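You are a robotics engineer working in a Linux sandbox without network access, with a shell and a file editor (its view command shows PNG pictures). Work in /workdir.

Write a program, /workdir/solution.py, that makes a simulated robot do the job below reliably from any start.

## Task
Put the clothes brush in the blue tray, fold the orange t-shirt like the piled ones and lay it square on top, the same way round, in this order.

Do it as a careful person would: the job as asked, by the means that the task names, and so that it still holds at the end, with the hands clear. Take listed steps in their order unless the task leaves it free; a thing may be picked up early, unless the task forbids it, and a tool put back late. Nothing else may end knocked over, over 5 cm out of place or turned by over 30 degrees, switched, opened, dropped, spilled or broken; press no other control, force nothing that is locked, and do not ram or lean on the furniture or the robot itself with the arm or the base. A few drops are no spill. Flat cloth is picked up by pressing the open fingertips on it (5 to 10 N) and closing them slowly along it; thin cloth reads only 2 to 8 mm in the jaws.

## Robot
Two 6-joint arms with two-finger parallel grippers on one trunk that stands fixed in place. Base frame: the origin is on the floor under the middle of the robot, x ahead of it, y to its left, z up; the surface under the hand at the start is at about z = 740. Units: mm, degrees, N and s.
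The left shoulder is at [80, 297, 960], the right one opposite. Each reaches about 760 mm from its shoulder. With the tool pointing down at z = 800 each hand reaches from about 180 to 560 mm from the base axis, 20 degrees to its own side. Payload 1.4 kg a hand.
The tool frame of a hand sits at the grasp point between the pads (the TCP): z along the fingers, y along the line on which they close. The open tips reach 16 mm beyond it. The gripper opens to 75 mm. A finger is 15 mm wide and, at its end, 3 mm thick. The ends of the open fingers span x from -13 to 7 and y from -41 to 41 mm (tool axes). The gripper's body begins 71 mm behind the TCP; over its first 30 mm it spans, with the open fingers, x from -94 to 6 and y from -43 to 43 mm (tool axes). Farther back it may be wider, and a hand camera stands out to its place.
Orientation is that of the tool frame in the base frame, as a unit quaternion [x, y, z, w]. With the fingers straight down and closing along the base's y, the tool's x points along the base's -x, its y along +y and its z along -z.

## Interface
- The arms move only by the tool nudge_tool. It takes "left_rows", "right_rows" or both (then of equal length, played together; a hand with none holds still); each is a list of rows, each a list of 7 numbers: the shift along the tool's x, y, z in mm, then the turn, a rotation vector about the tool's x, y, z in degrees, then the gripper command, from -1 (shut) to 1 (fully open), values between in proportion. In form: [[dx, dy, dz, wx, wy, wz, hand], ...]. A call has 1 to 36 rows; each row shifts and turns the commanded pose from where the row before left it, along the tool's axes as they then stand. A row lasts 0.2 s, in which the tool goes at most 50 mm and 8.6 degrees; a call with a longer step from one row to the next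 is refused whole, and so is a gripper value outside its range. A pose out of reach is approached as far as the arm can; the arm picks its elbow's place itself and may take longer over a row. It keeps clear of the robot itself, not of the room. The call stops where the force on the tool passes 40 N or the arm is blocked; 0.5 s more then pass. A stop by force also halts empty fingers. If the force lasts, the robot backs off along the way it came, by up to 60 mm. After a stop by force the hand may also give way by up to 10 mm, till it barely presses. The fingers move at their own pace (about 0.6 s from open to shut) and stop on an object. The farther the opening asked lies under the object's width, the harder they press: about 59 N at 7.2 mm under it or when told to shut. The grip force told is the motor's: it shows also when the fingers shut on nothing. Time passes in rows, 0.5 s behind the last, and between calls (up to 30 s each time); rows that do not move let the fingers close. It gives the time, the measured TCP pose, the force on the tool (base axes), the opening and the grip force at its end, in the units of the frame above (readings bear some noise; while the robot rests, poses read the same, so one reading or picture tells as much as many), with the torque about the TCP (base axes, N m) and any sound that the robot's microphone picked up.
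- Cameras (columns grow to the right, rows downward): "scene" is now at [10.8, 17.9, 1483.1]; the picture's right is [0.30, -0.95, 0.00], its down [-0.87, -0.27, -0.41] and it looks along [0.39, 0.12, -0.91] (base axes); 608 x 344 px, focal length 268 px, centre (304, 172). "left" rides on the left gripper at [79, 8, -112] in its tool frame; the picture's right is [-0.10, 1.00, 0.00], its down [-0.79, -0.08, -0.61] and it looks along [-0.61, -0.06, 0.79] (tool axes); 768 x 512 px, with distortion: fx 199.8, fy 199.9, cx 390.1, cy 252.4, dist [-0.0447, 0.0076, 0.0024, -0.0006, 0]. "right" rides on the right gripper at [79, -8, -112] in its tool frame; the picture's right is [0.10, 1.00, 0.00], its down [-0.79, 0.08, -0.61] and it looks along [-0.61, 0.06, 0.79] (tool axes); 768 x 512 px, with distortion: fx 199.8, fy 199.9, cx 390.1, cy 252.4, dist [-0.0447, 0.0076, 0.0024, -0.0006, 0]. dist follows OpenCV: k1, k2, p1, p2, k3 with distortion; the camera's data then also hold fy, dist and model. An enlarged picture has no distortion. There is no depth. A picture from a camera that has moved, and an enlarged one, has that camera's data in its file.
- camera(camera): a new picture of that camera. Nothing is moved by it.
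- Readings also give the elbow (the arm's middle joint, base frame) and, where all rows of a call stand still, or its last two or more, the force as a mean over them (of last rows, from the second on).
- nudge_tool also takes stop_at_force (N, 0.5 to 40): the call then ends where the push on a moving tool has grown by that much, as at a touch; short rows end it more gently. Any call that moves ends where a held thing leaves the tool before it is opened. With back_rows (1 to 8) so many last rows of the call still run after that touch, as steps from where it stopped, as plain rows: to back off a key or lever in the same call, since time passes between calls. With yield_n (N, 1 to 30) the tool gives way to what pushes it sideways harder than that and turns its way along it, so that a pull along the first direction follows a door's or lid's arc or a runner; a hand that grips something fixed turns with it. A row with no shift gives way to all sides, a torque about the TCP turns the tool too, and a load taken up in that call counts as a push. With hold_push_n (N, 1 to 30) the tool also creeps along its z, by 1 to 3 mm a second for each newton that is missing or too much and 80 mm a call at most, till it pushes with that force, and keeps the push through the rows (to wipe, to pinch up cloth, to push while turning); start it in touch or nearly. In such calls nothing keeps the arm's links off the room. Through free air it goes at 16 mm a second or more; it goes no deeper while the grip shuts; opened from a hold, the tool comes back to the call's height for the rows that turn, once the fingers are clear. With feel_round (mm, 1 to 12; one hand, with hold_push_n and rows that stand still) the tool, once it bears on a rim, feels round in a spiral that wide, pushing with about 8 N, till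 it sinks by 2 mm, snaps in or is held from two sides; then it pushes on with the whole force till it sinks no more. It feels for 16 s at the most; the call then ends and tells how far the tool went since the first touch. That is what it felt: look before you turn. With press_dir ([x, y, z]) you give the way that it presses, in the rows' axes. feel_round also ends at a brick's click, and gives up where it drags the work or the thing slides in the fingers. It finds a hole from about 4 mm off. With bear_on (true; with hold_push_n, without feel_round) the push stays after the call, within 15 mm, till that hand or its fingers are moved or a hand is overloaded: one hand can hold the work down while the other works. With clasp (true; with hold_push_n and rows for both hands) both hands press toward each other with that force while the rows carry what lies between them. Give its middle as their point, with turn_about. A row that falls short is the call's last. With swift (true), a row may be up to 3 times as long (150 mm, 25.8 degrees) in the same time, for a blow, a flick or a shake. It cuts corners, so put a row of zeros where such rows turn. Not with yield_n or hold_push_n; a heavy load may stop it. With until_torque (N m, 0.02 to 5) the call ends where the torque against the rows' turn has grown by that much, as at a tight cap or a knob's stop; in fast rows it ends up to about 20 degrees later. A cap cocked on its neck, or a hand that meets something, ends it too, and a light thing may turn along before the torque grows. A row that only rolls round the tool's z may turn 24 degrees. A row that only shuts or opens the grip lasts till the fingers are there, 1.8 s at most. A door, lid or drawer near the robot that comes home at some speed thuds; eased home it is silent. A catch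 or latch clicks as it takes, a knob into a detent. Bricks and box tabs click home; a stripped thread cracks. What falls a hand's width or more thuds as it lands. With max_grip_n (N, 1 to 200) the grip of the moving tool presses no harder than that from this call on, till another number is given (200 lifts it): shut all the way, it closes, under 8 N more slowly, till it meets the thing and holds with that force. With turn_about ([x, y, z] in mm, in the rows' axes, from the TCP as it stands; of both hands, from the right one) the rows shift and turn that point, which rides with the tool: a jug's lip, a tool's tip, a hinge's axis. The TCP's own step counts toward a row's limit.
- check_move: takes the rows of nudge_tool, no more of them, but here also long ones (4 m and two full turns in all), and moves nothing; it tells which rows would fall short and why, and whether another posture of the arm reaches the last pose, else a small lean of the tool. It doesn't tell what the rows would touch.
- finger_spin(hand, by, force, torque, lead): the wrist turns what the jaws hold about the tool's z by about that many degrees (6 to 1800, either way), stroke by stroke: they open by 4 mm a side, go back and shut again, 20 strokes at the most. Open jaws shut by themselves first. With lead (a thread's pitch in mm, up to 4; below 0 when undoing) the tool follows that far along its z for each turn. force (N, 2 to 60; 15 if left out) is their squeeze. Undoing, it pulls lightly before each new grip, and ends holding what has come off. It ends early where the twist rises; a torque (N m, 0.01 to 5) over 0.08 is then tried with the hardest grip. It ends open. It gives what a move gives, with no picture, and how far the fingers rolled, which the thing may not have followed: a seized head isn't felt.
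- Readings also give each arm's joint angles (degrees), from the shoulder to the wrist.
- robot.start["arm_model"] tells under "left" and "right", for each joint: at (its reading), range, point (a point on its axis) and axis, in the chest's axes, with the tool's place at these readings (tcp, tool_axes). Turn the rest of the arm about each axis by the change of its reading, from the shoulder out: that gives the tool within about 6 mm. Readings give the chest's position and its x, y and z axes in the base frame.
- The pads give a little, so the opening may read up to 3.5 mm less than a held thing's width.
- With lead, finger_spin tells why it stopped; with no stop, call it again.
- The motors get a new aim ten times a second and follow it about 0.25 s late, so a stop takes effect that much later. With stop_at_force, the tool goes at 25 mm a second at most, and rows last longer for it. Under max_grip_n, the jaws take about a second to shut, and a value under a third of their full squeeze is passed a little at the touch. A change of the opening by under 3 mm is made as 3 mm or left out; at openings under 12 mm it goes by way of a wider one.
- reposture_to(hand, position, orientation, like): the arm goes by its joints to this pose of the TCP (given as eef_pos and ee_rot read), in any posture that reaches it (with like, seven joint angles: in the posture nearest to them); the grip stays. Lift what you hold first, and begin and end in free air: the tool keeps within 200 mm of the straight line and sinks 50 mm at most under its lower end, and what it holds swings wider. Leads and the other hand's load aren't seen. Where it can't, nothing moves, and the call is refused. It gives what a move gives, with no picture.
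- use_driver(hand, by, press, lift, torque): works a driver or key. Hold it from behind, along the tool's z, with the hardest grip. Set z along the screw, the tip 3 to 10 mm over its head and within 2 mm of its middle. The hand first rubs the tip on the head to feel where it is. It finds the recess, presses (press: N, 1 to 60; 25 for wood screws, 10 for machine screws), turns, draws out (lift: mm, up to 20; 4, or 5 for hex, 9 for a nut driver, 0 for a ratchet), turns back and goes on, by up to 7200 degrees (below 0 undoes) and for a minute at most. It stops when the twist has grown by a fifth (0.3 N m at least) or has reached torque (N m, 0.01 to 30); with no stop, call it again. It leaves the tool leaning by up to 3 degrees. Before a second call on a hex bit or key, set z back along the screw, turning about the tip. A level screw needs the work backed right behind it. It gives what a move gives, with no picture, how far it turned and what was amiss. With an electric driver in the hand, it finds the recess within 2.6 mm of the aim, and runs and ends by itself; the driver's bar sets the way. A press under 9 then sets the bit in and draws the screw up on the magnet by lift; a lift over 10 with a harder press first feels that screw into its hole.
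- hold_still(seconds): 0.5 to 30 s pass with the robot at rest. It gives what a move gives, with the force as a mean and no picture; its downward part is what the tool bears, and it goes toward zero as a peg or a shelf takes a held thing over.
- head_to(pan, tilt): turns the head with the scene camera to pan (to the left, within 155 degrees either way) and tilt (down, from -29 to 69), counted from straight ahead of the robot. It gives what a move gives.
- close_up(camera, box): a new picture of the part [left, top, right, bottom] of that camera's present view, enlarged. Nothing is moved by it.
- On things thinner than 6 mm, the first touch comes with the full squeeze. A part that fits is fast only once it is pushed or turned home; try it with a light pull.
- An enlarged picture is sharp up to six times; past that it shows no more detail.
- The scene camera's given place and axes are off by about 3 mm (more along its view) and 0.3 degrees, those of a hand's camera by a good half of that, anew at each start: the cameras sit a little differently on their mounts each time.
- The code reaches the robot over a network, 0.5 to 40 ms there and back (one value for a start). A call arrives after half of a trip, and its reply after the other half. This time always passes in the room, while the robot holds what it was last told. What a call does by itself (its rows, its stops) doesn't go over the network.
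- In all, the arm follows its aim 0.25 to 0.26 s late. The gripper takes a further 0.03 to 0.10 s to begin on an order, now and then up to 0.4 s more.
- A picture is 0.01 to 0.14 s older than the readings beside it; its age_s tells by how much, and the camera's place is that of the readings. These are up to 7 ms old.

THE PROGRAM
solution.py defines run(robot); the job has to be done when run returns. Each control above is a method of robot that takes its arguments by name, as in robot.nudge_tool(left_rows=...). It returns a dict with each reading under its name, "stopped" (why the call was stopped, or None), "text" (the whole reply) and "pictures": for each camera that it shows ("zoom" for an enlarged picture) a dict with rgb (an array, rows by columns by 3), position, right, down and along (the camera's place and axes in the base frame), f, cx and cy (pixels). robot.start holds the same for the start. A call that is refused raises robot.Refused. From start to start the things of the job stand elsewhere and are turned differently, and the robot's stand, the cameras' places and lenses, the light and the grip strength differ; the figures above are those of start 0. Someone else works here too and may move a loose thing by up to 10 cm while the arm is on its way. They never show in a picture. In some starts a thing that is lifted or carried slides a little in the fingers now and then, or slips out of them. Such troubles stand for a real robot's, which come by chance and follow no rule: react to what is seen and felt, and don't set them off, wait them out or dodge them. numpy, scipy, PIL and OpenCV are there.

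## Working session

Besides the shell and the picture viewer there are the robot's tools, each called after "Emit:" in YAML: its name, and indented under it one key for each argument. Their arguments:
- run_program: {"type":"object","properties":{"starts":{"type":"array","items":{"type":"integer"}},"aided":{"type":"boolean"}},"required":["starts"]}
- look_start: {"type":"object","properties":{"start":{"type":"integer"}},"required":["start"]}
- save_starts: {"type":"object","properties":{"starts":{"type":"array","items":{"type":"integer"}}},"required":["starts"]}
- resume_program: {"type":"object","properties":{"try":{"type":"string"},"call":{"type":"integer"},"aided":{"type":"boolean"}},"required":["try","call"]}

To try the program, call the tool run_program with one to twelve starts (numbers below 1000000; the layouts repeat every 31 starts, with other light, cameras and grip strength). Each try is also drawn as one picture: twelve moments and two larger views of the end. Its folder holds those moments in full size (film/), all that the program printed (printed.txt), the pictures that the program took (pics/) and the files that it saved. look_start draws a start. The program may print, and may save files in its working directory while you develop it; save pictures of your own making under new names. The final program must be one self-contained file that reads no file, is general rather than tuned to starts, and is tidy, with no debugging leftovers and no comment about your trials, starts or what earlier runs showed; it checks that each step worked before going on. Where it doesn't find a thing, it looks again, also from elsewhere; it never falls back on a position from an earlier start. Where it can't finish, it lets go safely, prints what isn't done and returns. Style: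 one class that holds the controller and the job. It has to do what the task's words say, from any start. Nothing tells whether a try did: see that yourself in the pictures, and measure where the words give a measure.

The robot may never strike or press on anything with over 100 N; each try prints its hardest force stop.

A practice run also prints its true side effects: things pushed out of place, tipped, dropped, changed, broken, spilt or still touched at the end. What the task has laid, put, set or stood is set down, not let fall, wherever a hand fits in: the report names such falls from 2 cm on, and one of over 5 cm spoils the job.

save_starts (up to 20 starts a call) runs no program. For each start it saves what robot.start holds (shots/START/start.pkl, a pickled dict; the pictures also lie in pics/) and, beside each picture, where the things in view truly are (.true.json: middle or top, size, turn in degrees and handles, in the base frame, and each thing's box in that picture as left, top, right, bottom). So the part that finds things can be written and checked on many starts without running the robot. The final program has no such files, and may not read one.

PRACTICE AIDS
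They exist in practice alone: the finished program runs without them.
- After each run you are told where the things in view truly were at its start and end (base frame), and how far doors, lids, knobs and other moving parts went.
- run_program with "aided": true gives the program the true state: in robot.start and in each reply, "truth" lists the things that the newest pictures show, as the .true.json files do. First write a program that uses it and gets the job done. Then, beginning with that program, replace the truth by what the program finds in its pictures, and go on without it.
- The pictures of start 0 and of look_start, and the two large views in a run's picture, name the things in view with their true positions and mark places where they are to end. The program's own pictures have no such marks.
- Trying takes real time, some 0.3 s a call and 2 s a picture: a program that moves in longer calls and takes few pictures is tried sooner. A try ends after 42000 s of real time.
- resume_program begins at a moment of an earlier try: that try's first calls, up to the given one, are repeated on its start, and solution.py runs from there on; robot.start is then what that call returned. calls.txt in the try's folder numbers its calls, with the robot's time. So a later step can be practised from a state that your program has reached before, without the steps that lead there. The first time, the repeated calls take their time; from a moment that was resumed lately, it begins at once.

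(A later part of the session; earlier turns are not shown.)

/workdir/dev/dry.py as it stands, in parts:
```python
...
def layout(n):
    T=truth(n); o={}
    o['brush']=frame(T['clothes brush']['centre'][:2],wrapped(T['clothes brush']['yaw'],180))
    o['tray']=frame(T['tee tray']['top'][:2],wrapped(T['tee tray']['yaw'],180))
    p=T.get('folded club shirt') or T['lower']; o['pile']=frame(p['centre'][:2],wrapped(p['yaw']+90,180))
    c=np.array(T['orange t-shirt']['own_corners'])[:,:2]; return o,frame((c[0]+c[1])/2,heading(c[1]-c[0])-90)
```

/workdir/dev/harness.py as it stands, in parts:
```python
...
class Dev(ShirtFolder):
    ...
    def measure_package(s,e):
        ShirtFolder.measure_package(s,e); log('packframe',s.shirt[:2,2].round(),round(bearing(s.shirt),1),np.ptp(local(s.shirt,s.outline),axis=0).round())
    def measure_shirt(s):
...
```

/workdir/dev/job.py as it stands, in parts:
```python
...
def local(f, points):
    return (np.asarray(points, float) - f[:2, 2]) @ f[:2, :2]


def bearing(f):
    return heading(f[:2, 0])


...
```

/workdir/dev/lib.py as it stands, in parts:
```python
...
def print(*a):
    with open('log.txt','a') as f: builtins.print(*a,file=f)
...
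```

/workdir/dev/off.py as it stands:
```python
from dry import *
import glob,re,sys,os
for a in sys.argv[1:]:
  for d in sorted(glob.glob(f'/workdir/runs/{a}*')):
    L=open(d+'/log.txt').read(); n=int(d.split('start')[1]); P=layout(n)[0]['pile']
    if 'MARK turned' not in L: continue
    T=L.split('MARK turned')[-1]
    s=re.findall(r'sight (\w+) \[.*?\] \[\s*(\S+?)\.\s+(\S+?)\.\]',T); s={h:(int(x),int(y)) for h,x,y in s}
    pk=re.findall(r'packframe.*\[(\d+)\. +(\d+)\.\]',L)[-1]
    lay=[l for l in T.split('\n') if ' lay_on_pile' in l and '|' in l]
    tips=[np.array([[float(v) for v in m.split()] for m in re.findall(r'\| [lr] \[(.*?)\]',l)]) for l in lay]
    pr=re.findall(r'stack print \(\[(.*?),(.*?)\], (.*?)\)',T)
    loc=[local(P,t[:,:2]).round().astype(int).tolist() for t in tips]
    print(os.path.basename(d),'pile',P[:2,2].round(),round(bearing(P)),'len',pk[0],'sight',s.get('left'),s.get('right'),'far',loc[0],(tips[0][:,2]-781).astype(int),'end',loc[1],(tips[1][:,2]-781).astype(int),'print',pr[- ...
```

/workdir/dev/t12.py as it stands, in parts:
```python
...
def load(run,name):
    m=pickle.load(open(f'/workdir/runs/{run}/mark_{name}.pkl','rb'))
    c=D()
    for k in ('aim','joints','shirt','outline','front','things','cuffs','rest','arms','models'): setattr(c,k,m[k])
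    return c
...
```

Emit:
run_program:
  starts: [744,745,748,753,756,758,761,762,764,766,769,771]

```text
start 744: the program ran to its end; ended at 246 s after 113 calls; force stops 0; side effects: none; picture: runs/058_start744/film.png
truly, at the start (base frame, mm): clothes brush middle [325.0, -70.0, 757.0], turned 168.0 degrees; tee tray top [603.0, -215.0, 744.0], turned -129.0 degrees; orange t-shirt middle [454.0, 240.0, 742.0], its own corners (two of the hem, then the upper outer ends) [[204.0, 45.0, 742.0], [185.0, 409.0, 743.0], [567.0, 521.0, 743.0], [595.0, -27.0, 743.0]], the middle of its top edge [678.0, 252.0, 742.0], 100% lying open; folded club shirt middle [323.0, -282.0, 771.0], turned -86.0 degrees; folded club shirt middle [324.0, -288.0, 750.0], turned -89.0 degrees; blue tray middle [603.0, -215.0, 751.0], turned -129.0 degrees
truly, at the end (base frame, mm): clothes brush middle [602.0, -218.0, 761.0], turned -126.0 degrees; tee tray top [603.0, -215.0, 744.0], turned -129.0 degrees; orange t-shirt middle [306.0, -280.0, 795.0], its own corners (two of the hem, then the upper outer ends) [[409.0, -200.0, 785.0], [428.0, -323.0, 787.0], [353.0, -266.0, 794.0], [357.0, -296.0, 786.0]], the middle of its top edge [427.0, -268.0, 783.0], 28% lying open; paper tape roll middle [224.0, 560.0, 752.0], turned -90.0 degrees; remote middle [249.0, -620.0, 749.0], turned -10.0 degrees; preamp middle [389.0, -630.0, 751.0], turned -98.0 degrees; mailer left inner wall middle [306.0, -741.0, 741.0], turned to 0.0 degrees (shut 90.0, open 0.0); mailer left wall top middle [306.0, -775.0, 741.0], turned to 0.0 degrees (shut 90.0, open 0.0); folded club shirt middle [323.0, -282.0, 771.0], turned -86.0 degrees; folded club shirt middle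 [324.0, -288.0, 750.0], turned -89.0 degrees; mailer left outer wall middle [306.0, -810.0, 741.0], turned to -0.0 degrees (shut 90.0, open 0.0); mailer left front ear middle [217.0, -819.0, 741.0], turned to -0.0 degrees (shut 90.0, open 0.0); mailer left back ear middle [395.0, -819.0, 741.0], turned to 0.0 degrees (shut 90.0, open 0.0); badge carton middle [614.0, -420.0, 770.0], turned -90.0 degrees; mailer left lid wing middle [486.0, -830.0, 741.0], turned to 0.0 degrees (shut 90.0, open 0.0); mailer middle [306.0, -940.0, 741.0], turned -90.0 degrees
truly, parts that move: mailer left inner wall turns from 90 (shut) to 0 (open) degrees: 0 at the start, 0 to 0 on the way, 0 at the end; mailer left lid wing turns from 90 (shut) to 0 (open) degrees: 0 at the start, 0 to 0 on the way, 0 at the end; mailer left wall top turns from 90 (shut) to 0 (open) degrees: 0 at the start, 0 to 0 on the way, 0 at the end; mailer left outer wall turns from 90 (shut) to 0 (open) degrees: -0 at the start, -0 to -0 on the way, -0 at the end; mailer left back ear turns from 90 (shut) to 0 (open) degrees: 0 at the start, 0 to 0 on the way, 0 at the end; mailer left front ear turns from 90 (shut) to 0 (open) degrees: -0 at the start, -0 to -0 on the way, -0 at the end; mailer back wall turns from 90 (shut) to 0 (open) degrees: -0 at the start, -0 to -0 on the way, -0 at the end

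start 745: the program ran to its end; ended at 280 s after 121 calls; force stops 0; side effects: none; picture: runs/058_start745/film.png
truly, at the start (base frame, mm): clothes brush middle [270.0, -142.0, 757.0], turned -10.0 degrees; tee tray top [542.0, -237.0, 744.0], turned -95.0 degrees; orange t-shirt middle [454.0, 190.0, 742.0], its own corners (two of the hem, then the upper outer ends) [[204.0, -5.0, 742.0], [185.0, 359.0, 743.0], [567.0, 471.0, 743.0], [595.0, -77.0, 743.0]], the middle of its top edge [678.0, 202.0, 742.0], 100% lying open; folded club shirt middle [310.0, -307.0, 771.0], turned -86.0 degrees; folded club shirt middle [311.0, -313.0, 750.0], turned -89.0 degrees; blue tray middle [542.0, -237.0, 751.0], turned -95.0 degrees; badge carton middle [614.0, -470.0, 770.0], turned -90.0 degrees
truly, at the end (base frame, mm): clothes brush middle [544.0, -238.0, 761.0], turned 84.0 degrees; tee tray top [542.0, -237.0, 744.0], turned -95.0 degrees; orange t-shirt middle [300.0, -308.0, 795.0], its own corners (two of the hem, then the upper outer ends) [[411.0, -260.0, 790.0], [416.0, -320.0, 788.0], [351.0, -282.0, 801.0], [335.0, -336.0, 793.0]], the middle of its top edge [422.0, -293.0, 784.0], 26% lying open; paper tape roll middle [224.0, 510.0, 752.0], turned -90.0 degrees; remote middle [249.0, -670.0, 749.0], turned -10.0 degrees; preamp middle [389.0, -680.0, 751.0], turned -98.0 degrees; mailer left inner wall middle [306.0, -791.0, 741.0], turned to 0.0 degrees (shut 90.0, open 0.0); folded club shirt middle [310.0, -307.0, 771.0], turned -86.0 degrees; folded club shirt middle [311.0, -313.0, 750.0], turned -89.0 degrees; mailer left wall top middle [306.0, -825.0, 741.0], turned to 0.0 degrees (shut 90.0, open 0.0); mailer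 left outer wall middle [306.0, -860.0, 741.0], turned to -0.0 degrees (shut 90.0, open 0.0); badge carton middle [614.0, -470.0, 770.0], turned -90.0 degrees; mailer left front ear middle [217.0, -869.0, 741.0], turned to -0.0 degrees (shut 90.0, open 0.0); mailer left back ear middle [395.0, -869.0, 741.0], turned to 0.0 degrees (shut 90.0, open 0.0); mailer left lid wing middle [486.0, -880.0, 741.0], turned to 0.0 degrees (shut 90.0, open 0.0)
truly, parts that move: mailer left inner wall turns from 90 (shut) to 0 (open) degrees: 0 at the start, 0 to 0 on the way, 0 at the end; mailer left outer wall turns from 90 (shut) to 0 (open) degrees: -0 at the start, -0 to -0 on the way, -0 at the end; mailer left front ear turns from 90 (shut) to 0 (open) degrees: -0 at the start, -0 to -0 on the way, -0 at the end; mailer left lid wing turns from 90 (shut) to 0 (open) degrees: 0 at the start, 0 to 0 on the way, 0 at the end; mailer left back ear turns from 90 (shut) to 0 (open) degrees: 0 at the start, 0 to 0 on the way, 0 at the end; mailer left wall top turns from 90 (shut) to 0 (open) degrees: 0 at the start, 0 to 0 on the way, 0 at the end

start 748: the program ran to its end; ended at 275 s after 117 calls; force stops 0; side effects: none; picture: runs/058_start748/film.png
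truly, at the start (base frame, mm): clothes brush middle [381.0, -35.0, 757.0], turned -47.0 degrees; tee tray top [636.0, -230.0, 744.0], turned -93.0 degrees; orange t-shirt middle [554.0, 240.0, 742.0], its own corners (two of the hem, then the upper outer ends) [[304.0, 45.0, 742.0], [285.0, 409.0, 743.0], [667.0, 521.0, 743.0], [695.0, -27.0, 743.0]], the middle of its top edge [778.0, 252.0, 742.0], 100% lying open; folded club shirt middle [412.0, -257.0, 771.0], turned -87.0 degrees; folded club shirt middle [411.0, -264.0, 750.0], turned -90.0 degrees; blue tray middle [636.0, -230.0, 751.0], turned -93.0 degrees; paper tape roll middle [324.0, 560.0, 752.0], turned -90.0 degrees
truly, at the end (base frame, mm): clothes brush middle [639.0, -234.0, 761.0], turned -95.0 degrees; tee tray top [636.0, -230.0, 744.0], turned -93.0 degrees; orange t-shirt middle [413.0, -252.0, 795.0], its own corners (two of the hem, then the upper outer ends) [[521.0, -176.0, 788.0], [517.0, -293.0, 786.0], [464.0, -227.0, 810.0], [492.0, -243.0, 791.0]], the middle of its top edge [530.0, -255.0, 781.0], 29% lying open; paper tape roll middle [324.0, 560.0, 752.0], turned -90.0 degrees; remote middle [349.0, -620.0, 749.0], turned -10.0 degrees; preamp middle [489.0, -630.0, 751.0], turned -98.0 degrees; mailer left inner wall middle [406.0, -741.0, 741.0], turned to 0.0 degrees (shut 90.0, open 0.0); mailer left wall top middle [406.0, -775.0, 741.0], turned to 0.0 degrees (shut 90.0, open 0.0); mailer left front ear middle [317.0, -819.0, 741.0], turned to -0.0 degrees (shut 90.0, open 0.0); mailer left outer wall middle [406.0, -810.0, 741.0], turned to -0.0 degrees (shut 90.0, open 0.0); folded club shirt middle [412.0, -257.0, 771.0], turned -87.0 degrees; folded club shirt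 middle [411.0, -264.0, 750.0], turned -90.0 degrees; mailer left back ear middle [495.0, -819.0, 741.0], turned to 0.0 degrees (shut 90.0, open 0.0); mailer front wall middle [316.0, -940.0, 741.0], turned to 0.0 degrees (shut 90.0, open 0.0)
truly, parts that move: mailer left inner wall turns from 90 (shut) to 0 (open) degrees: 0 at the start, 0 to 0 on the way, 0 at the end; mailer left wall top turns from 90 (shut) to 0 (open) degrees: 0 at the start, 0 to 0 on the way, 0 at the end; mailer left front ear turns from 90 (shut) to 0 (open) degrees: -0 at the start, -0 to -0 on the way, -0 at the end; mailer left outer wall turns from 90 (shut) to 0 (open) degrees: -0 at the start, -0 to -0 on the way, -0 at the end; mailer left back ear turns from 90 (shut) to 0 (open) degrees: 0 at the start, 0 to 0 on the way, 0 at the end; mailer front wall turns from 90 (shut) to 0 (open) degrees: 0 at the start, 0 to 0 on the way, 0 at the end; mailer left lid wing turns from 90 (shut) to 0 (open) degrees: 0 at the start, 0 to 0 on the way, 0 at the end

start 753: the program ran to its end; ended at 264 s after 113 calls; force stops 0; side effects: none; picture: runs/058_start753/film.png
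truly, at the start (base frame, mm): clothes brush middle [415.0, -200.0, 757.0], turned -17.0 degrees; tee tray top [617.0, -274.0, 744.0], turned -105.0 degrees; orange t-shirt middle [454.0, 140.0, 742.0], its own corners (two of the hem, then the upper outer ends) [[204.0, -55.0, 742.0], [185.0, 309.0, 743.0], [567.0, 421.0, 743.0], [595.0, -127.0, 743.0]], the middle of its top edge [678.0, 152.0, 742.0], 100% lying open; folded club shirt middle [307.0, -395.0, 771.0], turned -88.0 degrees; folded club shirt middle [306.0, -402.0, 750.0], turned -90.0 degrees; blue tray middle [617.0, -274.0, 751.0], turned -105.0 degrees; paper tape roll middle [224.0, 460.0, 752.0], turned -90.0 degrees
truly, at the end (base frame, mm): clothes brush middle [624.0, -269.0, 761.0], turned -106.0 degrees; tee tray top [617.0, -274.0, 744.0], turned -105.0 degrees; orange t-shirt middle [300.0, -402.0, 794.0], its own corners (two of the hem, then the upper outer ends) [[414.0, -364.0, 792.0], [399.0, -432.0, 798.0], [378.0, -384.0, 792.0], [329.0, -417.0, 791.0]], the middle of its top edge [421.0, -384.0, 788.0], 28% lying open; folded club shirt middle [307.0, -395.0, 771.0], turned -88.0 degrees; paper tape roll middle [224.0, 460.0, 752.0], turned -90.0 degrees; folded club shirt middle [306.0, -402.0, 750.0], turned -90.0 degrees; remote middle [249.0, -720.0, 749.0], turned -10.0 degrees; preamp middle [389.0, -730.0, 751.0], turned -98.0 degrees; mailer left inner wall middle [306.0, -841.0, 741.0], turned to 0.0 degrees (shut 90.0, open 0.0); badge carton middle [614.0, -520.0, 770.0], turned -90.0 degrees; mailer left wall top middle [306.0, -875.0, 741.0], turned to 0.0 degrees (shut 90.0, open 0.0); mailer left outer wall middle [306.0, -910.0, 741.0], turned to -0.0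 degrees (shut 90.0, open 0.0); mailer left front ear middle [217.0, -919.0, 741.0], turned to -0.0 degrees (shut 90.0, open 0.0); mailer left back ear middle [395.0, -919.0, 741.0], turned to 0.0 degrees (shut 90.0, open 0.0)
truly, parts that move: mailer left inner wall turns from 90 (shut) to 0 (open) degrees: 0 at the start, 0 to 0 on the way, 0 at the end; mailer left outer wall turns from 90 (shut) to 0 (open) degrees: -0 at the start, -0 to -0 on the way, -0 at the end; mailer left front ear turns from 90 (shut) to 0 (open) degrees: -0 at the start, -0 to -0 on the way, -0 at the end; mailer left back ear turns from 90 (shut) to 0 (open) degrees: 0 at the start, 0 to 0 on the way, 0 at the end; room door lever turns from 0 (shut) to 40 (open) degrees: -0 at the start, -0 to -0 on the way, -0 at the end; mailer left wall top turns from 90 (shut) to 0 (open) degrees: 0 at the start, 0 to 0 on the way, 0 at the end

start 756: the program ran to its end; ended at 274 s after 117 calls; force stops 0; side effects: none; picture: runs/058_start756/film.png
truly, at the start (base frame, mm): clothes brush middle [362.0, -49.0, 757.0], turned 12.0 degrees; tee tray top [700.0, -183.0, 744.0], turned -103.0 degrees; orange t-shirt middle [554.0, 290.0, 742.0], its own corners (two of the hem, then the upper outer ends) [[304.0, 95.0, 742.0], [285.0, 459.0, 743.0], [667.0, 571.0, 743.0], [695.0, 23.0, 743.0]], the middle of its top edge [778.0, 302.0, 742.0], 100% lying open; folded club shirt middle [419.0, -221.0, 771.0], turned -87.0 degrees; folded club shirt middle [419.0, -227.0, 750.0], turned -89.0 degrees; blue tray middle [700.0, -183.0, 751.0], turned -103.0 degrees
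truly, at the end (base frame, mm): clothes brush middle [710.0, -164.0, 761.0], turned -105.0 degrees; tee tray top [697.0, -183.0, 744.0], turned -103.0 degrees; orange t-shirt middle [408.0, -214.0, 793.0], its own corners (two of the hem, then the upper outer ends) [[507.0, -174.0, 787.0], [513.0, -239.0, 792.0], [453.0, -185.0, 800.0], [478.0, -219.0, 788.0]], the middle of its top edge [536.0, -210.0, 781.0], 29% lying open; paper tape roll middle [324.0, 610.0, 752.0], turned -90.0 degrees; remote middle [349.0, -570.0, 749.0], turned -10.0 degrees; preamp middle [489.0, -580.0, 751.0], turned -98.0 degrees; mailer left inner wall middle [406.0, -691.0, 741.0], turned to 0.0 degrees (shut 90.0, open 0.0); mailer left wall top middle [406.0, -725.0, 741.0], turned to 0.0 degrees (shut 90.0, open 0.0); mailer left front ear middle [317.0, -769.0, 741.0], turned to -0.0 degrees (shut 90.0, open 0.0); mailer left outer wall middle [406.0, -760.0, 741.0], turned to -0.0 degrees (shut 90.0, open 0.0); mailer left back ear middle [495.0, -769.0, 741.0], turned to 0.0 degrees (shut 90.0, open 0.0); folded club shirt middle [418.0, -221.0, 771.0], turned -87.0 degrees; folded club shirt middle [419.0, -227.0, 750.0], turned -89.0 degrees; mailer front wall middle [316.0, -890.0, 741.0], turned to 0.0 degrees (shut 90.0, open 0.0); mailer middle [406.0, -890.0, 741.0], turned -90.0 degrees; mailer left lid wing middle [586.0, -780.0, 741.0], turned to 0.0 degrees (shut 90.0, open 0.0)
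truly, parts that move: mailer left inner wall turns from 90 (shut) to 0 (open) degrees: 0 at the start, 0 to 0 on the way, 0 at the end; mailer left wall top turns from 90 (shut) to 0 (open) degrees: 0 at the start, 0 to 0 on the way, 0 at the end; mailer left outer wall turns from 90 (shut) to 0 (open) degrees: -0 at the start, -0 to -0 on the way, -0 at the end; mailer left back ear turns from 90 (shut) to 0 (open) degrees: 0 at the start, 0 to 0 on the way, 0 at the end; mailer left lid wing turns from 90 (shut) to 0 (open) degrees: 0 at the start, 0 to 0 on the way, 0 at the end; mailer back wall turns from 90 (shut) to 0 (open) degrees: -0 at the start, -0 to -0 on the way, -0 at the end; mailer left front ear turns from 90 (shut) to 0 (open) degrees: -0 at the start, -0 to -0 on the way, -0 at the end; mailer front wall turns from 90 (shut) to 0 (open) degrees: 0 at the start, 0 to 0 on the way, 0 at the end

start 758: the program ran to its end; ended at 310 s after 127 calls; force stops 0; side effects: none; picture: runs/058_start758/film.png
truly, at the start (base frame, mm): clothes brush middle [355.0, 24.0, 757.0], turned 30.0 degrees; tee tray top [627.0, -171.0, 744.0], turned -95.0 degrees; orange t-shirt middle [539.0, 275.0, 742.0], its own corners (two of the hem, then the upper outer ends) [[290.0, 78.0, 742.0], [269.0, 443.0, 743.0], [650.0, 557.0, 743.0], [681.0, 9.0, 743.0]], the middle of its top edge [763.0, 288.0, 742.0], 100% lying open; folded club shirt middle [415.0, -218.0, 771.0], turned -90.0 degrees; folded club shirt middle [413.0, -227.0, 750.0], turned -92.0 degrees; blue tray middle [627.0, -171.0, 751.0], turned -95.0 degrees; paper tape roll middle [324.0, 610.0, 752.0], turned -90.0 degrees
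truly, at the end (base frame, mm): clothes brush middle [637.0, -156.0, 761.0], turned -99.0 degrees; tee tray top [627.0, -171.0, 744.0], turned -95.0 degrees; orange t-shirt middle [407.0, -215.0, 794.0], its own corners (two of the hem, then the upper outer ends) [[508.0, -200.0, 790.0], [513.0, -256.0, 787.0], [487.0, -200.0, 800.0], [456.0, -201.0, 797.0]], the middle of its top edge [536.0, -218.0, 781.0], 29% lying open; paper tape roll middle [324.0, 610.0, 752.0], turned -90.0 degrees; remote middle [349.0, -570.0, 749.0], turned -10.0 degrees; preamp middle [489.0, -580.0, 751.0], turned -98.0 degrees; mailer left inner wall middle [406.0, -691.0, 741.0], turned to 0.0 degrees (shut 90.0, open 0.0); mailer left wall top middle [406.0, -725.0, 741.0], turned to 0.0 degrees (shut 90.0, open 0.0); mailer left front ear middle [317.0, -769.0, 741.0], turned to -0.0 degrees (shut 90.0, open 0.0); mailer left outer wall middle [406.0, -760.0, 741.0], turned to -0.0 degrees (shut 90.0, open 0.0); mailer left back ear middle [495.0, -769.0, 741.0], turned to 0.0 degrees (shut 90.0, open 0.0); folded club shirt middle [415.0, -218.0, 771.0], turned -90.0 degrees; folded club shirt middle [413.0, -227.0, 750.0], turned -92.0 degrees; mailer front wall middle [316.0, -890.0, 741.0], turned to 0.0 degrees (shut 90.0, open 0.0); mailer middle [406.0, -890.0, 741.0], turned -90.0 degrees; mailer left lid wing middle [586.0, -780.0, 741.0], turned to 0.0 degrees (shut 90.0, open 0.0)
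truly, parts that move: mailer left inner wall turns from 90 (shut) to 0 (open) degrees: 0 at the start, 0 to 0 on the way, 0 at the end; mailer left wall top turns from 90 (shut) to 0 (open) degrees: 0 at the start, 0 to 0 on the way, 0 at the end; mailer left front ear turns from 90 (shut) to 0 (open) degrees: -0 at the start, -0 to -0 on the way, -0 at the end; mailer left outer wall turns from 90 (shut) to 0 (open) degrees: -0 at the start, -0 to -0 on the way, -0 at the end; mailer left back ear turns from 90 (shut) to 0 (open) degrees: 0 at the start, 0 to 0 on the way, 0 at the end; mailer front wall turns from 90 (shut) to 0 (open) degrees: 0 at the start, 0 to 0 on the way, 0 at the end; mailer left lid wing turns from 90 (shut) to 0 (open) degrees: 0 at the start, 0 to 0 on the way, 0 at the end; mailer back wall turns from 90 (shut) to 0 (open) degrees: -0 at the start, -0 to -0 on the way, -0 at the end

start 761: the program ran to its end; ended at 278 s after 114 calls; force stops 0; side effects: none; picture: runs/058_start761/film.png
truly, at the start (base frame, mm): clothes brush middle [397.0, -96.0, 757.0], turned -2.0 degrees; tee tray top [530.0, -252.0, 744.0], turned -93.0 degrees; orange t-shirt middle [454.0, 140.0, 742.0], its own corners (two of the hem, then the upper outer ends) [[204.0, -55.0, 742.0], [185.0, 309.0, 743.0], [567.0, 421.0, 743.0], [595.0, -127.0, 743.0]], the middle of its top edge [678.0, 152.0, 742.0], 100% lying open; folded club shirt middle [316.0, -367.0, 771.0], turned -88.0 degrees; blue tray middle [530.0, -252.0, 751.0], turned -93.0 degrees; folded club shirt middle [315.0, -374.0, 750.0], turned -90.0 degrees
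truly, at the end (base frame, mm): clothes brush middle [528.0, -255.0, 761.0], turned 86.0 degrees; tee tray top [530.0, -252.0, 744.0], turned -93.0 degrees; orange t-shirt middle [311.0, -372.0, 793.0], its own corners (two of the hem, then the upper outer ends) [[427.0, -338.0, 790.0], [434.0, -453.0, 784.0], [353.0, -342.0, 805.0], [376.0, -385.0, 787.0]], the middle of its top edge [430.0, -369.0, 790.0], 28% lying open; paper tape roll middle [224.0, 460.0, 752.0], turned -90.0 degrees; folded club shirt middle [316.0, -367.0, 771.0], turned -88.0 degrees; remote middle [249.0, -720.0, 749.0], turned -10.0 degrees; folded club shirt middle [315.0, -374.0, 750.0], turned -90.0 degrees; preamp middle [389.0, -730.0, 751.0], turned -98.0 degrees; mailer left inner wall middle [306.0, -841.0, 741.0], turned to 0.0 degrees (shut 90.0, open 0.0); badge carton middle [614.0, -520.0, 770.0], turned -90.0 degrees; mailer left wall top middle [306.0, -875.0, 741.0], turned to 0.0 degrees (shut 90.0, open 0.0); mailer left outer wall middle [306.0, -910.0, 741.0], turned to -0.0 degrees (shut 90.0, open 0.0); blue tray middle [530.0, -252.0, 751.0], turned -93.0 degrees; mailer left front ear middle [217.0, -919.0, 741.0], turned to -0.0 degrees (shut 90.0, open 0.0); mailer left back ear middle [395.0, -919.0, 741.0], turned to 0.0 degrees (shut 90.0, open 0.0)
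truly, parts that move: mailer left inner wall turns from 90 (shut) to 0 (open) degrees: 0 at the start, 0 to 0 on the way, 0 at the end; mailer left back ear turns from 90 (shut) to 0 (open) degrees: 0 at the start, 0 to 0 on the way, 0 at the end; mailer left outer wall turns from 90 (shut) to 0 (open) degrees: -0 at the start, -0 to -0 on the way, -0 at the end; mailer left front ear turns from 90 (shut) to 0 (open) degrees: -0 at the start, -0 to -0 on the way, -0 at the end; room door lever turns from 0 (shut) to 40 (open) degrees: -0 at the start, -0 to -0 on the way, -0 at the end; mailer left wall top turns from 90 (shut) to 0 (open) degrees: 0 at the start, 0 to 0 on the way, 0 at the end

start 762: the program ran to its end; ended at 281 s after 117 calls; force stops 0; side effects: none; picture: runs/058_start762/film.png
truly, at the start (base frame, mm): clothes brush middle [426.0, -173.0, 757.0], turned -28.0 degrees; tee tray top [612.0, -322.0, 744.0], turned -96.0 degrees; orange t-shirt middle [500.0, 72.0, 742.0], its own corners (two of the hem, then the upper outer ends) [[252.0, -126.0, 742.0], [229.0, 238.0, 743.0], [609.0, 354.0, 743.0], [644.0, -193.0, 743.0]], the middle of its top edge [724.0, 86.0, 742.0], 100% lying open; folded club shirt middle [356.0, -413.0, 771.0], turned -88.0 degrees; folded club shirt middle [355.0, -420.0, 750.0], turned -90.0 degrees; blue tray middle [612.0, -322.0, 751.0], turned -96.0 degrees; paper tape roll middle [274.0, 410.0, 752.0], turned -90.0 degrees
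truly, at the end (base frame, mm): clothes brush middle [616.0, -322.0, 761.0], turned -98.0 degrees; tee tray top [612.0, -322.0, 744.0], turned -96.0 degrees; orange t-shirt middle [350.0, -422.0, 794.0], its own corners (two of the hem, then the upper outer ends) [[449.0, -382.0, 786.0], [480.0, -494.0, 784.0], [442.0, -412.0, 790.0], [385.0, -442.0, 792.0]], the middle of its top edge [473.0, -416.0, 783.0], 28% lying open; folded club shirt middle [356.0, -413.0, 771.0], turned -88.0 degrees; folded club shirt middle [355.0, -420.0, 750.0], turned -90.0 degrees; paper tape roll middle [274.0, 410.0, 752.0], turned -90.0 degrees; remote middle [299.0, -770.0, 749.0], turned -10.0 degrees; preamp middle [439.0, -780.0, 751.0], turned -98.0 degrees; mailer left inner wall middle [356.0, -891.0, 741.0], turned to 0.0 degrees (shut 90.0, open 0.0); badge carton middle [664.0, -570.0, 770.0], turned -90.0 degrees; mailer left wall top middle [356.0, -925.0, 741.0], turned to 0.0 degrees (shut 90.0, open 0.0); blue tray middle [612.0, -322.0, 751.0], turned -96.0 degrees
truly, parts that move: mailer left inner wall turns from 90 (shut) to 0 (open) degrees: 0 at the start, 0 to 0 on the way, 0 at the end; room door lever turns from 0 (shut) to 40 (open) degrees: -0 at the start, -0 to -0 on the way, -0 at the end; mailer left wall top turns from 90 (shut) to 0 (open) degrees: 0 at the start, 0 to 0 on the way, 0 at the end

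start 764: the program ran to its end; ended at 264 s after 117 calls; force stops 0; side effects: none; picture: runs/058_start764/film.png
truly, at the start (base frame, mm): clothes brush middle [322.0, -185.0, 757.0], turned -36.0 degrees; tee tray top [550.0, -260.0, 744.0], turned -90.0 degrees; orange t-shirt middle [454.0, 140.0, 742.0], its own corners (two of the hem, then the upper outer ends) [[204.0, -55.0, 742.0], [185.0, 309.0, 743.0], [567.0, 421.0, 743.0], [595.0, -127.0, 743.0]], the middle of its top edge [678.0, 152.0, 742.0], 100% lying open; folded club shirt middle [316.0, -389.0, 771.0], turned -82.0 degrees; folded club shirt middle [318.0, -392.0, 750.0], turned -85.0 degrees; blue tray middle [550.0, -260.0, 751.0], turned -90.0 degrees; badge carton middle [614.0, -520.0, 770.0], turned -90.0 degrees; paper tape roll middle [224.0, 460.0, 752.0], turned -90.0 degrees
truly, at the end (base frame, mm): clothes brush middle [553.0, -262.0, 761.0], turned 90.0 degrees; tee tray top [550.0, -260.0, 744.0], turned -90.0 degrees; orange t-shirt middle [305.0, -398.0, 794.0], its own corners (two of the hem, then the upper outer ends) [[393.0, -329.0, 787.0], [415.0, -428.0, 787.0], [373.0, -380.0, 787.0], [345.0, -409.0, 787.0]], the middle of its top edge [437.0, -383.0, 782.0], 29% lying open; paper tape roll middle [224.0, 460.0, 752.0], turned -90.0 degrees; folded club shirt middle [316.0, -389.0, 771.0], turned -82.0 degrees; folded club shirt middle [318.0, -392.0, 750.0], turned -85.0 degrees; remote middle [249.0, -720.0, 749.0], turned -10.0 degrees; preamp middle [389.0, -730.0, 751.0], turned -98.0 degrees; mailer left inner wall middle [306.0, -841.0, 741.0], turned to 0.0 degrees (shut 90.0, open 0.0); badge carton middle [614.0, -520.0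, 770.0], turned -90.0 degrees; mailer left wall top middle [306.0, -875.0, 741.0], turned to 0.0 degrees (shut 90.0, open 0.0); mailer left outer wall middle [306.0, -910.0, 741.0], turned to -0.0 degrees (shut 90.0, open 0.0); mailer left front ear middle [217.0, -919.0, 741.0], turned to -0.0 degrees (shut 90.0, open 0.0); mailer left back ear middle [395.0, -919.0, 741.0], turned to 0.0 degrees (shut 90.0, open 0.0); blue tray middle [550.0, -260.0, 751.0], turned -90.0 degrees
truly, parts that move: mailer left inner wall turns from 90 (shut) to 0 (open) degrees: 0 at the start, 0 to 0 on the way, 0 at the end; mailer left outer wall turns from 90 (shut) to 0 (open) degrees: -0 at the start, -0 to -0 on the way, -0 at the end; mailer left front ear turns from 90 (shut) to 0 (open) degrees: -0 at the start, -0 to -0 on the way, -0 at the end; mailer left back ear turns from 90 (shut) to 0 (open) degrees: 0 at the start, 0 to 0 on the way, 0 at the end; room door lever turns from 0 (shut) to 40 (open) degrees: -0 at the start, -0 to -0 on the way, -0 at the end; mailer left wall top turns from 90 (shut) to 0 (open) degrees: 0 at the start, 0 to 0 on the way, 0 at the end

start 766: the program ran to its end; ended at 267 s after 117 calls; force stops 0; side effects: none; picture: runs/058_start766/film.png
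truly, at the start (base frame, mm): clothes brush middle [345.0, -53.0, 757.0], turned 24.0 degrees; tee tray top [548.0, -186.0, 744.0], turned -93.0 degrees; orange t-shirt middle [460.0, 222.0, 742.0], its own corners (two of the hem, then the upper outer ends) [[215.0, 20.0, 742.0], [187.0, 384.0, 742.0], [566.0, 505.0, 743.0], [608.0, -42.0, 743.0]], the middle of its top edge [683.0, 239.0, 742.0], 100% lying open; folded club shirt middle [322.0, -258.0, 771.0], turned -87.0 degrees; folded club shirt middle [321.0, -265.0, 750.0], turned -90.0 degrees; blue tray middle [548.0, -186.0, 751.0], turned -93.0 degrees
truly, at the end (base frame, mm): clothes brush middle [555.0, -189.0, 761.0], turned 86.0 degrees; tee tray top [548.0, -186.0, 744.0], turned -93.0 degrees; orange t-shirt middle [315.0, -256.0, 795.0], its own corners (two of the hem, then the upper outer ends) [[427.0, -167.0, 786.0], [435.0, -307.0, 790.0], [363.0, -232.0, 801.0], [368.0, -269.0, 788.0]], the middle of its top edge [431.0, -250.0, 788.0], 28% lying open; paper tape roll middle [224.0, 560.0, 752.0], turned -90.0 degrees; remote middle [249.0, -620.0, 749.0], turned -10.0 degrees; preamp middle [389.0, -630.0, 751.0], turned -98.0 degrees; mailer left inner wall middle [306.0, -741.0, 741.0], turned to 0.0 degrees (shut 90.0, open 0.0); mailer left wall top middle [306.0, -775.0, 741.0], turned to 0.0 degrees (shut 90.0, open 0.0); folded club shirt middle [321.0, -258.0, 771.0], turned -87.0 degrees; mailer left outer wall middle [306.0, -810.0, 741.0], turned to -0.0 degrees (shut 90.0, open 0.0); folded club shirt middle [321.0, -265.0, 750.0], turned -90.0 degrees; mailer left back ear middle [395.0, -819.0, 741.0], turned to 0.0 degrees (shut 90.0, open 0.0); mailer left front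 ear middle [217.0, -819.0, 741.0], turned to -0.0 degrees (shut 90.0, open 0.0); badge carton middle [614.0, -420.0, 770.0], turned -90.0 degrees; mailer left lid wing middle [486.0, -830.0, 741.0], turned to 0.0 degrees (shut 90.0, open 0.0)
truly, parts that move: mailer left inner wall turns from 90 (shut) to 0 (open) degrees: 0 at the start, 0 to 0 on the way, 0 at the end; mailer left wall top turns from 90 (shut) to 0 (open) degrees: 0 at the start, 0 to 0 on the way, 0 at the end; mailer left outer wall turns from 90 (shut) to 0 (open) degrees: -0 at the start, -0 to -0 on the way, -0 at the end; mailer left back ear turns from 90 (shut) to 0 (open) degrees: 0 at the start, 0 to 0 on the way, 0 at the end; mailer left lid wing turns from 90 (shut) to 0 (open) degrees: 0 at the start, 0 to 0 on the way, 0 at the end; mailer left front ear turns from 90 (shut) to 0 (open) degrees: -0 at the start, -0 to -0 on the way, -0 at the end

start 769: the program ran to its end; ended at 263 s after 113 calls; force stops 0; side effects: none; picture: runs/058_start769/film.png
truly, at the start (base frame, mm): clothes brush middle [297.0, -68.0, 757.0], turned 3.0 degrees; tee tray top [550.0, -153.0, 744.0], turned -104.0 degrees; orange t-shirt middle [454.0, 240.0, 742.0], its own corners (two of the hem, then the upper outer ends) [[204.0, 45.0, 742.0], [185.0, 409.0, 743.0], [567.0, 521.0, 743.0], [595.0, -27.0, 743.0]], the middle of its top edge [678.0, 252.0, 742.0], 100% lying open; folded club shirt middle [320.0, -272.0, 771.0], turned -84.0 degrees; folded club shirt middle [322.0, -277.0, 750.0], turned -87.0 degrees; blue tray middle [550.0, -153.0, 751.0], turned -104.0 degrees; paper tape roll middle [224.0, 560.0, 752.0], turned -90.0 degrees
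truly, at the end (base frame, mm): clothes brush middle [551.0, -152.0, 761.0], turned 76.0 degrees; tee tray top [550.0, -153.0, 744.0], turned -104.0 degrees; orange t-shirt middle [307.0, -273.0, 794.0], its own corners (two of the hem, then the upper outer ends) [[396.0, -204.0, 787.0], [432.0, -361.0, 787.0], [362.0, -260.0, 795.0], [354.0, -286.0, 787.0]], the middle of its top edge [435.0, -256.0, 783.0], 29% lying open; paper tape roll middle [224.0, 560.0, 752.0], turned -90.0 degrees; remote middle [249.0, -620.0, 749.0], turned -10.0 degrees; preamp middle [389.0, -630.0, 751.0], turned -98.0 degrees; mailer left inner wall middle [306.0, -741.0, 741.0], turned to 0.0 degrees (shut 90.0, open 0.0); mailer left wall top middle [306.0, -775.0, 741.0], turned to 0.0 degrees (shut 90.0, open 0.0); mailer left outer wall middle [306.0, -810.0, 741.0], turned to -0.0 degrees (shut 90.0, open 0.0); folded club shirt middle [319.0, -272.0, 771.0], turned -84.0 degrees; folded club shirt middle [322.0, -277.0, 750.0], turned -87.0 degrees; mailer left front ear middle [217.0, -819.0, 741.0], turned to -0.0 degrees (shut 90.0, open 0.0); mailer left back ear middle [395.0, -819.0, 741.0], turned to 0.0 degrees (shut 90.0, open 0.0); badge carton middle [614.0, -420.0, 770.0], turned -90.0 degrees; mailer left lid wing middle [486.0, -830.0, 741.0], turned to 0.0 degrees (shut 90.0, open 0.0); mailer middle [306.0, -940.0, 741.0], turned -90.0 degrees
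truly, parts that move: mailer left inner wall turns from 90 (shut) to 0 (open) degrees: 0 at the start, 0 to 0 on the way, 0 at the end; mailer left wall top turns from 90 (shut) to 0 (open) degrees: 0 at the start, 0 to 0 on the way, 0 at the end; mailer left outer wall turns from 90 (shut) to 0 (open) degrees: -0 at the start, -0 to -0 on the way, -0 at the end; mailer left front ear turns from 90 (shut) to 0 (open) degrees: -0 at the start, -0 to -0 on the way, -0 at the end; mailer left back ear turns from 90 (shut) to 0 (open) degrees: 0 at the start, 0 to 0 on the way, 0 at the end; mailer left lid wing turns from 90 (shut) to 0 (open) degrees: 0 at the start, 0 to 0 on the way, 0 at the end

start 771: the program ran to its end; ended at 282 s after 123 calls; force stops 0; side effects: none; picture: runs/058_start771/film.png
truly, at the start (base frame, mm): clothes brush middle [264.0, -2.0, 757.0], turned -3.0 degrees; tee tray top [558.0, -204.0, 744.0], turned -64.0 degrees; orange t-shirt middle [454.0, 240.0, 742.0], its own corners (two of the hem, then the upper outer ends) [[204.0, 45.0, 742.0], [185.0, 409.0, 743.0], [567.0, 521.0, 743.0], [595.0, -27.0, 743.0]], the middle of its top edge [678.0, 252.0, 742.0], 100% lying open; folded club shirt middle [310.0, -253.0, 771.0], turned -90.0 degrees; folded club shirt middle [307.0, -262.0, 750.0], turned -93.0 degrees; blue tray middle [558.0, -204.0, 751.0], turned -64.0 degrees; paper tape roll middle [224.0, 560.0, 752.0], turned -90.0 degrees
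truly, at the end (base frame, mm): clothes brush middle [555.0, -196.0, 763.0], turned -65.0 degrees; tee tray top [558.0, -204.0, 744.0], turned -64.0 degrees; orange t-shirt middle [299.0, -235.0, 791.0], its own corners (two of the hem, then the upper outer ends) [[383.0, -165.0, 791.0], [409.0, -289.0, 788.0], [324.0, -220.0, 786.0], [377.0, -178.0, 794.0]], the middle of its top edge [436.0, -270.0, 773.0], 33% lying open; paper tape roll middle [224.0, 560.0, 752.0], turned -90.0 degrees; remote middle [249.0, -620.0, 749.0], turned -10.0 degrees; preamp middle [389.0, -630.0, 751.0], turned -98.0 degrees; mailer left inner wall middle [306.0, -741.0, 741.0], turned to 0.0 degrees (shut 90.0, open 0.0); mailer left wall top middle [306.0, -775.0, 741.0], turned to 0.0 degrees (shut 90.0, open 0.0); folded club shirt middle [309.0, -253.0, 771.0], turned -90.0 degrees; folded club shirt middle [307.0, -262.0, 750.0], turned -93.0 degrees; mailer left outer wall middle [306.0, -810.0, 741.0], turned to -0.0 degrees (shut 90.0, open 0.0); mailer left back ear middle [395.0, -819.0, 741.0], turned to 0.0 degrees (shut 90.0, open 0.0); mailer left front ear middle [217.0, -819.0, 741.0], turned to -0.0 degrees (shut 90.0, open 0.0); badge carton middle [614.0, -420.0, 770.0], turned -90.0 degrees; mailer left lid wing middle [486.0, -830.0, 741.0], turned to 0.0 degrees (shut 90.0, open 0.0)
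truly, parts that move: mailer left inner wall turns from 90 (shut) to 0 (open) degrees: 0 at the start, 0 to 0 on the way, 0 at the end; mailer left wall top turns from 90 (shut) to 0 (open) degrees: 0 at the start, 0 to 0 on the way, 0 at the end; mailer left outer wall turns from 90 (shut) to 0 (open) degrees: -0 at the start, -0 to -0 on the way, -0 at the end; mailer left back ear turns from 90 (shut) to 0 (open) degrees: 0 at the start, 0 to 0 on the way, 0 at the end; mailer left front ear turns from 90 (shut) to 0 (open) degrees: -0 at the start, -0 to -0 on the way, -0 at the end; mailer left lid wing turns from 90 (shut) to 0 (open) degrees: 0 at the start, 0 to 0 on the way, 0 at the end
Not done: lay the t-shirt on the pile (the t-shirt does not lie square on the pile).
```

```bash
cd /workdir/dev; python hk.py 058; cp t.png t_hk.png; python fin.py 058; for d in ../runs/058_start*; do echo -n "${d: -3} "; grep '^shirt' $d/log.txt | tail -1 | cut -d' ' -f4-; grep -h 'SETBACK\|packframe' $d/log.txt | tr '\n' ';' | sed 's/packframe//g'; echo; done
```

```text
744 83.] -2.0 L [96, 98, 102, 106, 107, 102, 98, 92, 89] R [93, 99, 103, 104, 103, 95, 97, 103, 100]
 [486.  77.] -4.9 [246. 211.]; [371.  48.] 178.5 [250. 211.];
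745 85.] -2.5 L [88, 90, 93, 96, 98, 99, 96, 92, 90] R [85, 93, 96, 95, 95, 93, 98, 104, 81]
 [494.  83.] -3.7 [243. 207.]; [383.  45.] -178.3 [253. 204.];
748 78.] -0.9 L [89, 91, 94, 94, 93, 92, 95, 102, 95] R [86, 91, 94, 95, 95, 93, 97, 96, 92]
 [535.  77.] 2.7 [233. 211.]; [436.  67.] -175.9 [246. 213.]; [404.  54.] -176.2 [246. 213.];
753 88.] -3.5 L [84, 88, 90, 92, 90, 86, 102, 108, 106] R [89, 96, 99, 99, 98, 94, 91, 90, 91]
 [487.  81.] -3.2 [236. 207.]; [375.  53.] -173.5 [244. 212.];
756 80.] -2.1 L [81, 88, 93, 96, 98, 100, 98, 95, 94] R [87, 91, 93, 93, 93, 93, 99, 106, 107]
 [531.  72.] -1.6 [241. 214.]; [436. 105.] -178.7 [248. 215.]; [393.  88.] -178.6 [247. 214.];
758 88.] -3.1 L [87, 89, 90, 90, 88, 88, 97, 104, 105] R [85, 88, 91, 91, 90, 89, 99, 100, 98]
SETBACK move_brush stopped in row 5 (right hand): the held thing left the tool; the commanded pose is now the measured one; [517.  80.] 0.2 [233. 208.]; [415.  92.] -176.3 [245. 214.]; [385.  82.] -175.5 [244. 213.];
761 73.] -0.0 L [84, 89, 92, 93, 95, 95, 94, 90, 88] R [86, 90, 91, 88, 86, 85, 99, 106, 82]
 [499.  69.] -0.0 [246. 212.]; [384.  51.] -174.9 [251. 210.];
762 77.] -0.6 L [83, 85, 87, 88, 88, 86, 96, 99, 98] R [85, 87, 87, 88, 89, 89, 98, 98, 95]
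 [497.  79.] -1.8 [238. 204.]; [381.  41.] -164.2 [244. 209.];
764 74.] -0.1 L [88, 91, 93, 94, 91, 85, 97, 105, 79] R [82, 84, 87, 90, 93, 96, 99, 95, 86]
 [487.  82.] -0.6 [230. 215.]; [374.  51.] -179.4 [248. 216.];
766 80.] -1.7 L [90, 92, 93, 93, 96, 97, 95, 95, 92] R [79, 86, 93, 94, 93, 89, 97, 103, 89]
 [510.  73.] -0.5 [246. 219.]; [396.  49.] -173.1 [247. 214.];
769 83.] -1.4 L [90, 93, 95, 98, 100, 98, 96, 91, 88] R [84, 90, 95, 96, 95, 92, 98, 101, 85]
 [502.  79.] -3.3 [244. 213.]; [384.  48.] -170.9 [243. 209.];
771 85.] -2.1 L [90, 95, 94, 97, 101, 101, 99, 93, 90] R [86, 92, 97, 94, 90, 95, 100, 102, 83]
SETBACK move_brush stopped in row 1 (right hand): the held thing left the tool; the commanded pose is now the measured one; [503.  85.] 0.1 [241. 213.]; [375.  63.] -176.9 [240. 212.];
```

View /workdir/dev/t.png

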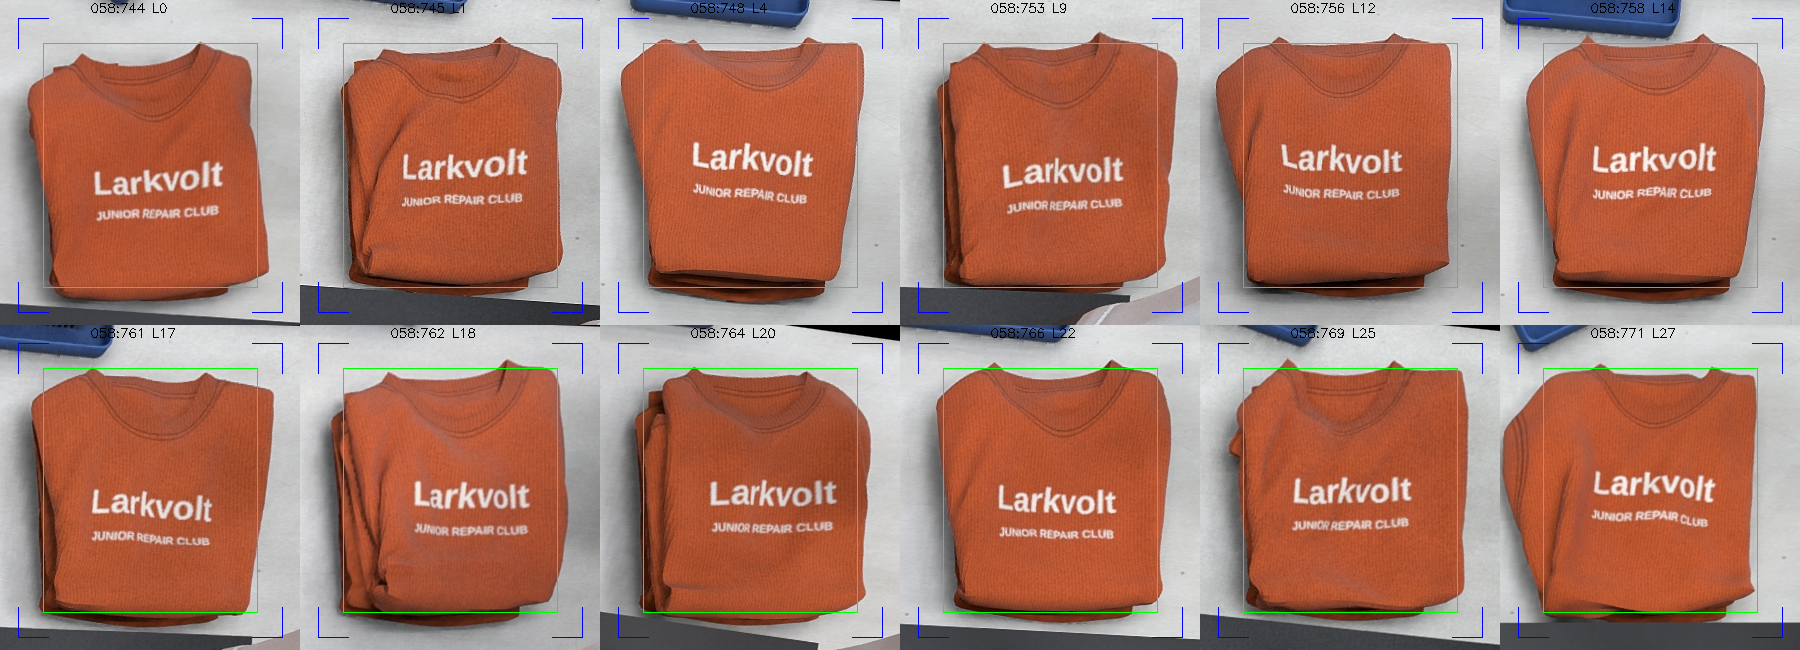

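```bash
cd /workdir/dev; python - <<'E'
from dry import *
import glob,pickle,os
R=[]
for d in sorted(glob.glob('/workdir/runs/05[38]_start*')):
    n=int(d.split('start')[1]); P=layout(n)[0]['pile']; m=pickle.load(open(d+'/mark_turned.pkl','rb')); f=m['things']['pile']
    R.append((P[1,2],*local(P,f[:2,2]),bearing(f)-bearing(P),n))
for r in sorted(R): print(np.round(r,1).tolist(),end='  ')
R=np.array(R); print(); print(np.polyfit(R[:,0]+275,R[:,2],1),R[:,1].mean(),R[:,3].mean())
E
python off.py 058 | cut -c10-
```

```text
[-413.0, -5.3, -3.0, 0.8, 762.0]  [-413.0, 2.5, -2.3, 0.4, 731.0]  [-395.0, -2.2, -5.3, 0.1, 722.0]  [-395.0, 0.2, -7.2, -0.0, 753.0]  [-389.0, -7.5, -5.0, -0.7, 764.0]  [-367.0, -6.7, -0.6, 0.2, 761.0]  [-346.0, -10.2, -0.5, 0.4, 716.0]  [-307.0, -9.5, -2.3, 0.4, 714.0]  [-307.0, -1.1, -8.2, 0.3, 745.0]  [-306.0, 2.0, -1.0, 1.0, 742.0]  [-285.0, -5.6, -5.4, 0.4, 736.0]  [-282.0, -6.9, -0.3, -0.0, 713.0]  [-282.0, -5.8, -6.5, 0.8, 744.0]  [-272.0, -1.0, -3.1, 0.1, 769.0]  [-267.0, 0.6, -6.5, 1.0, 739.0]  [-258.0, -1.3, -10.2, 0.0, 766.0]  [-257.0, -2.5, -0.1, -0.1, 717.0]  [-257.0, -1.0, -4.0, 0.2, 748.0]  [-253.0, -4.0, -2.1, 0.5, 771.0]  [-230.0, -2.6, -7.1, 0.4, 718.0]  [-221.0, -3.3, -5.3, 1.2, 725.0]  [-221.0, 4.8, 0.6, 1.1, 756.0]  [-218.0, -2.4, -6.1, 0.6, 727.0]  [-218.0, 0.9, -3.7, 1.1, 758.0]  
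[-3.60203530e-03 -4.05322735e+00] -2.82527467551931 0.42416046063105245
744 pile [ 323. -282.] 4 len 250 sight (-5, 10) (-8, 0) far [[132, 73], [132, -64]] [251 253] end [[-86, 67], [-84, -73]] [35 27] print ('-25.0', ' 3.0', '1.1')
745 pile [ 310. -307.] 4 len 253 sight (-11, 10) (-8, 1) far [[133, 66], [137, -63]] [258 256] end [[-84, 58], [-81, -69]] [39 27] print ('-9.0', ' -7.0', '5.7')
748 pile [ 412. -257.] 3 len 246 sight (-9, 9) (-5, 1) far [[134, 64], [139, -58]] [254 250] end [[-75, 54], [-70, -62]] [37 30] print ('-3.0', ' 3.0', '-3.9')
753 pile [ 307. -395.] 2 len 244 sight (-4, 7) (-7, 1) far [[138, 57], [134, -54]] [246 247] end [[-71, 53], [-76, -61]] [40 28] print ('-17.0', ' -6.0', '4.1')
756 pile [ 419. -221.] 3 len 247 sight (-8, 11) (-12, -3) far [[136, 75], [137, -57]] [253 250] end [[-69, 64], [-74, -63]] [37 29] print ('-9.0', ' 10.0', '-2.2')
758 pile [ 415. -218.] 0 len 244 sight (-11, 11) (-12, -2) far [[131, 64], [133, -50]] [252 249] end [[-78, 51], [-76, -57]] [38 29] print ('-5.0', ' 1.0', '3.8')
761 pile [ 316. -367.] 2 len 251 sight (-8, 9) (-1, 1) far [[133, 67], [135, -47]] [256 253] end [[-83, 62], [-81, -56]] [37 27] print ('-18.0', ' 2.0', '-2.2')
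762 pile [ 356. -413.] 2 len 244 sight (-11, 13) (-4, 7) far [[126, 81], [134, -41]] [243 250] end [[-81, 77], [-76, -53]] [33 30] print ('-11.0', ' -15.0', '-0.8')
764 pile [ 316. -389.] 8 len 248 sight (-6, 6) (-9, -5) far [[131, 58], [125, -58]] [248 252] end [[-82, 57], [-87, -61]] [35 31] print ('-7.0', ' -14.0', '2.1')
766 pile [ 322. -258.] 3 len 247 sight (-19, 20) (-9, -3) far [[119, 69], [132, -65]] [254 244] end [[-88, 61], [-83, -71]] [39 27] print ('-19.0', ' 3.0', '-1.1')
769 pile [ 320. -272.] 6 len 243 sight (-7, 10) (1, 0) far [[136, 70], [143, -57]] [252 244] end [[-71, 62], [-69, -63]] [40 27] print ('-10.0', ' 2.0', '3.5')
771 pile [ 310. -253.] 0 len 240 sight (-6, 13) (-11, 1) far [[127, 74], [127, -58]] [245 242] end [[-81, 66], [-80, -64]] [40 26] print ('-1.0', ' -3.0', '-0.6')
```

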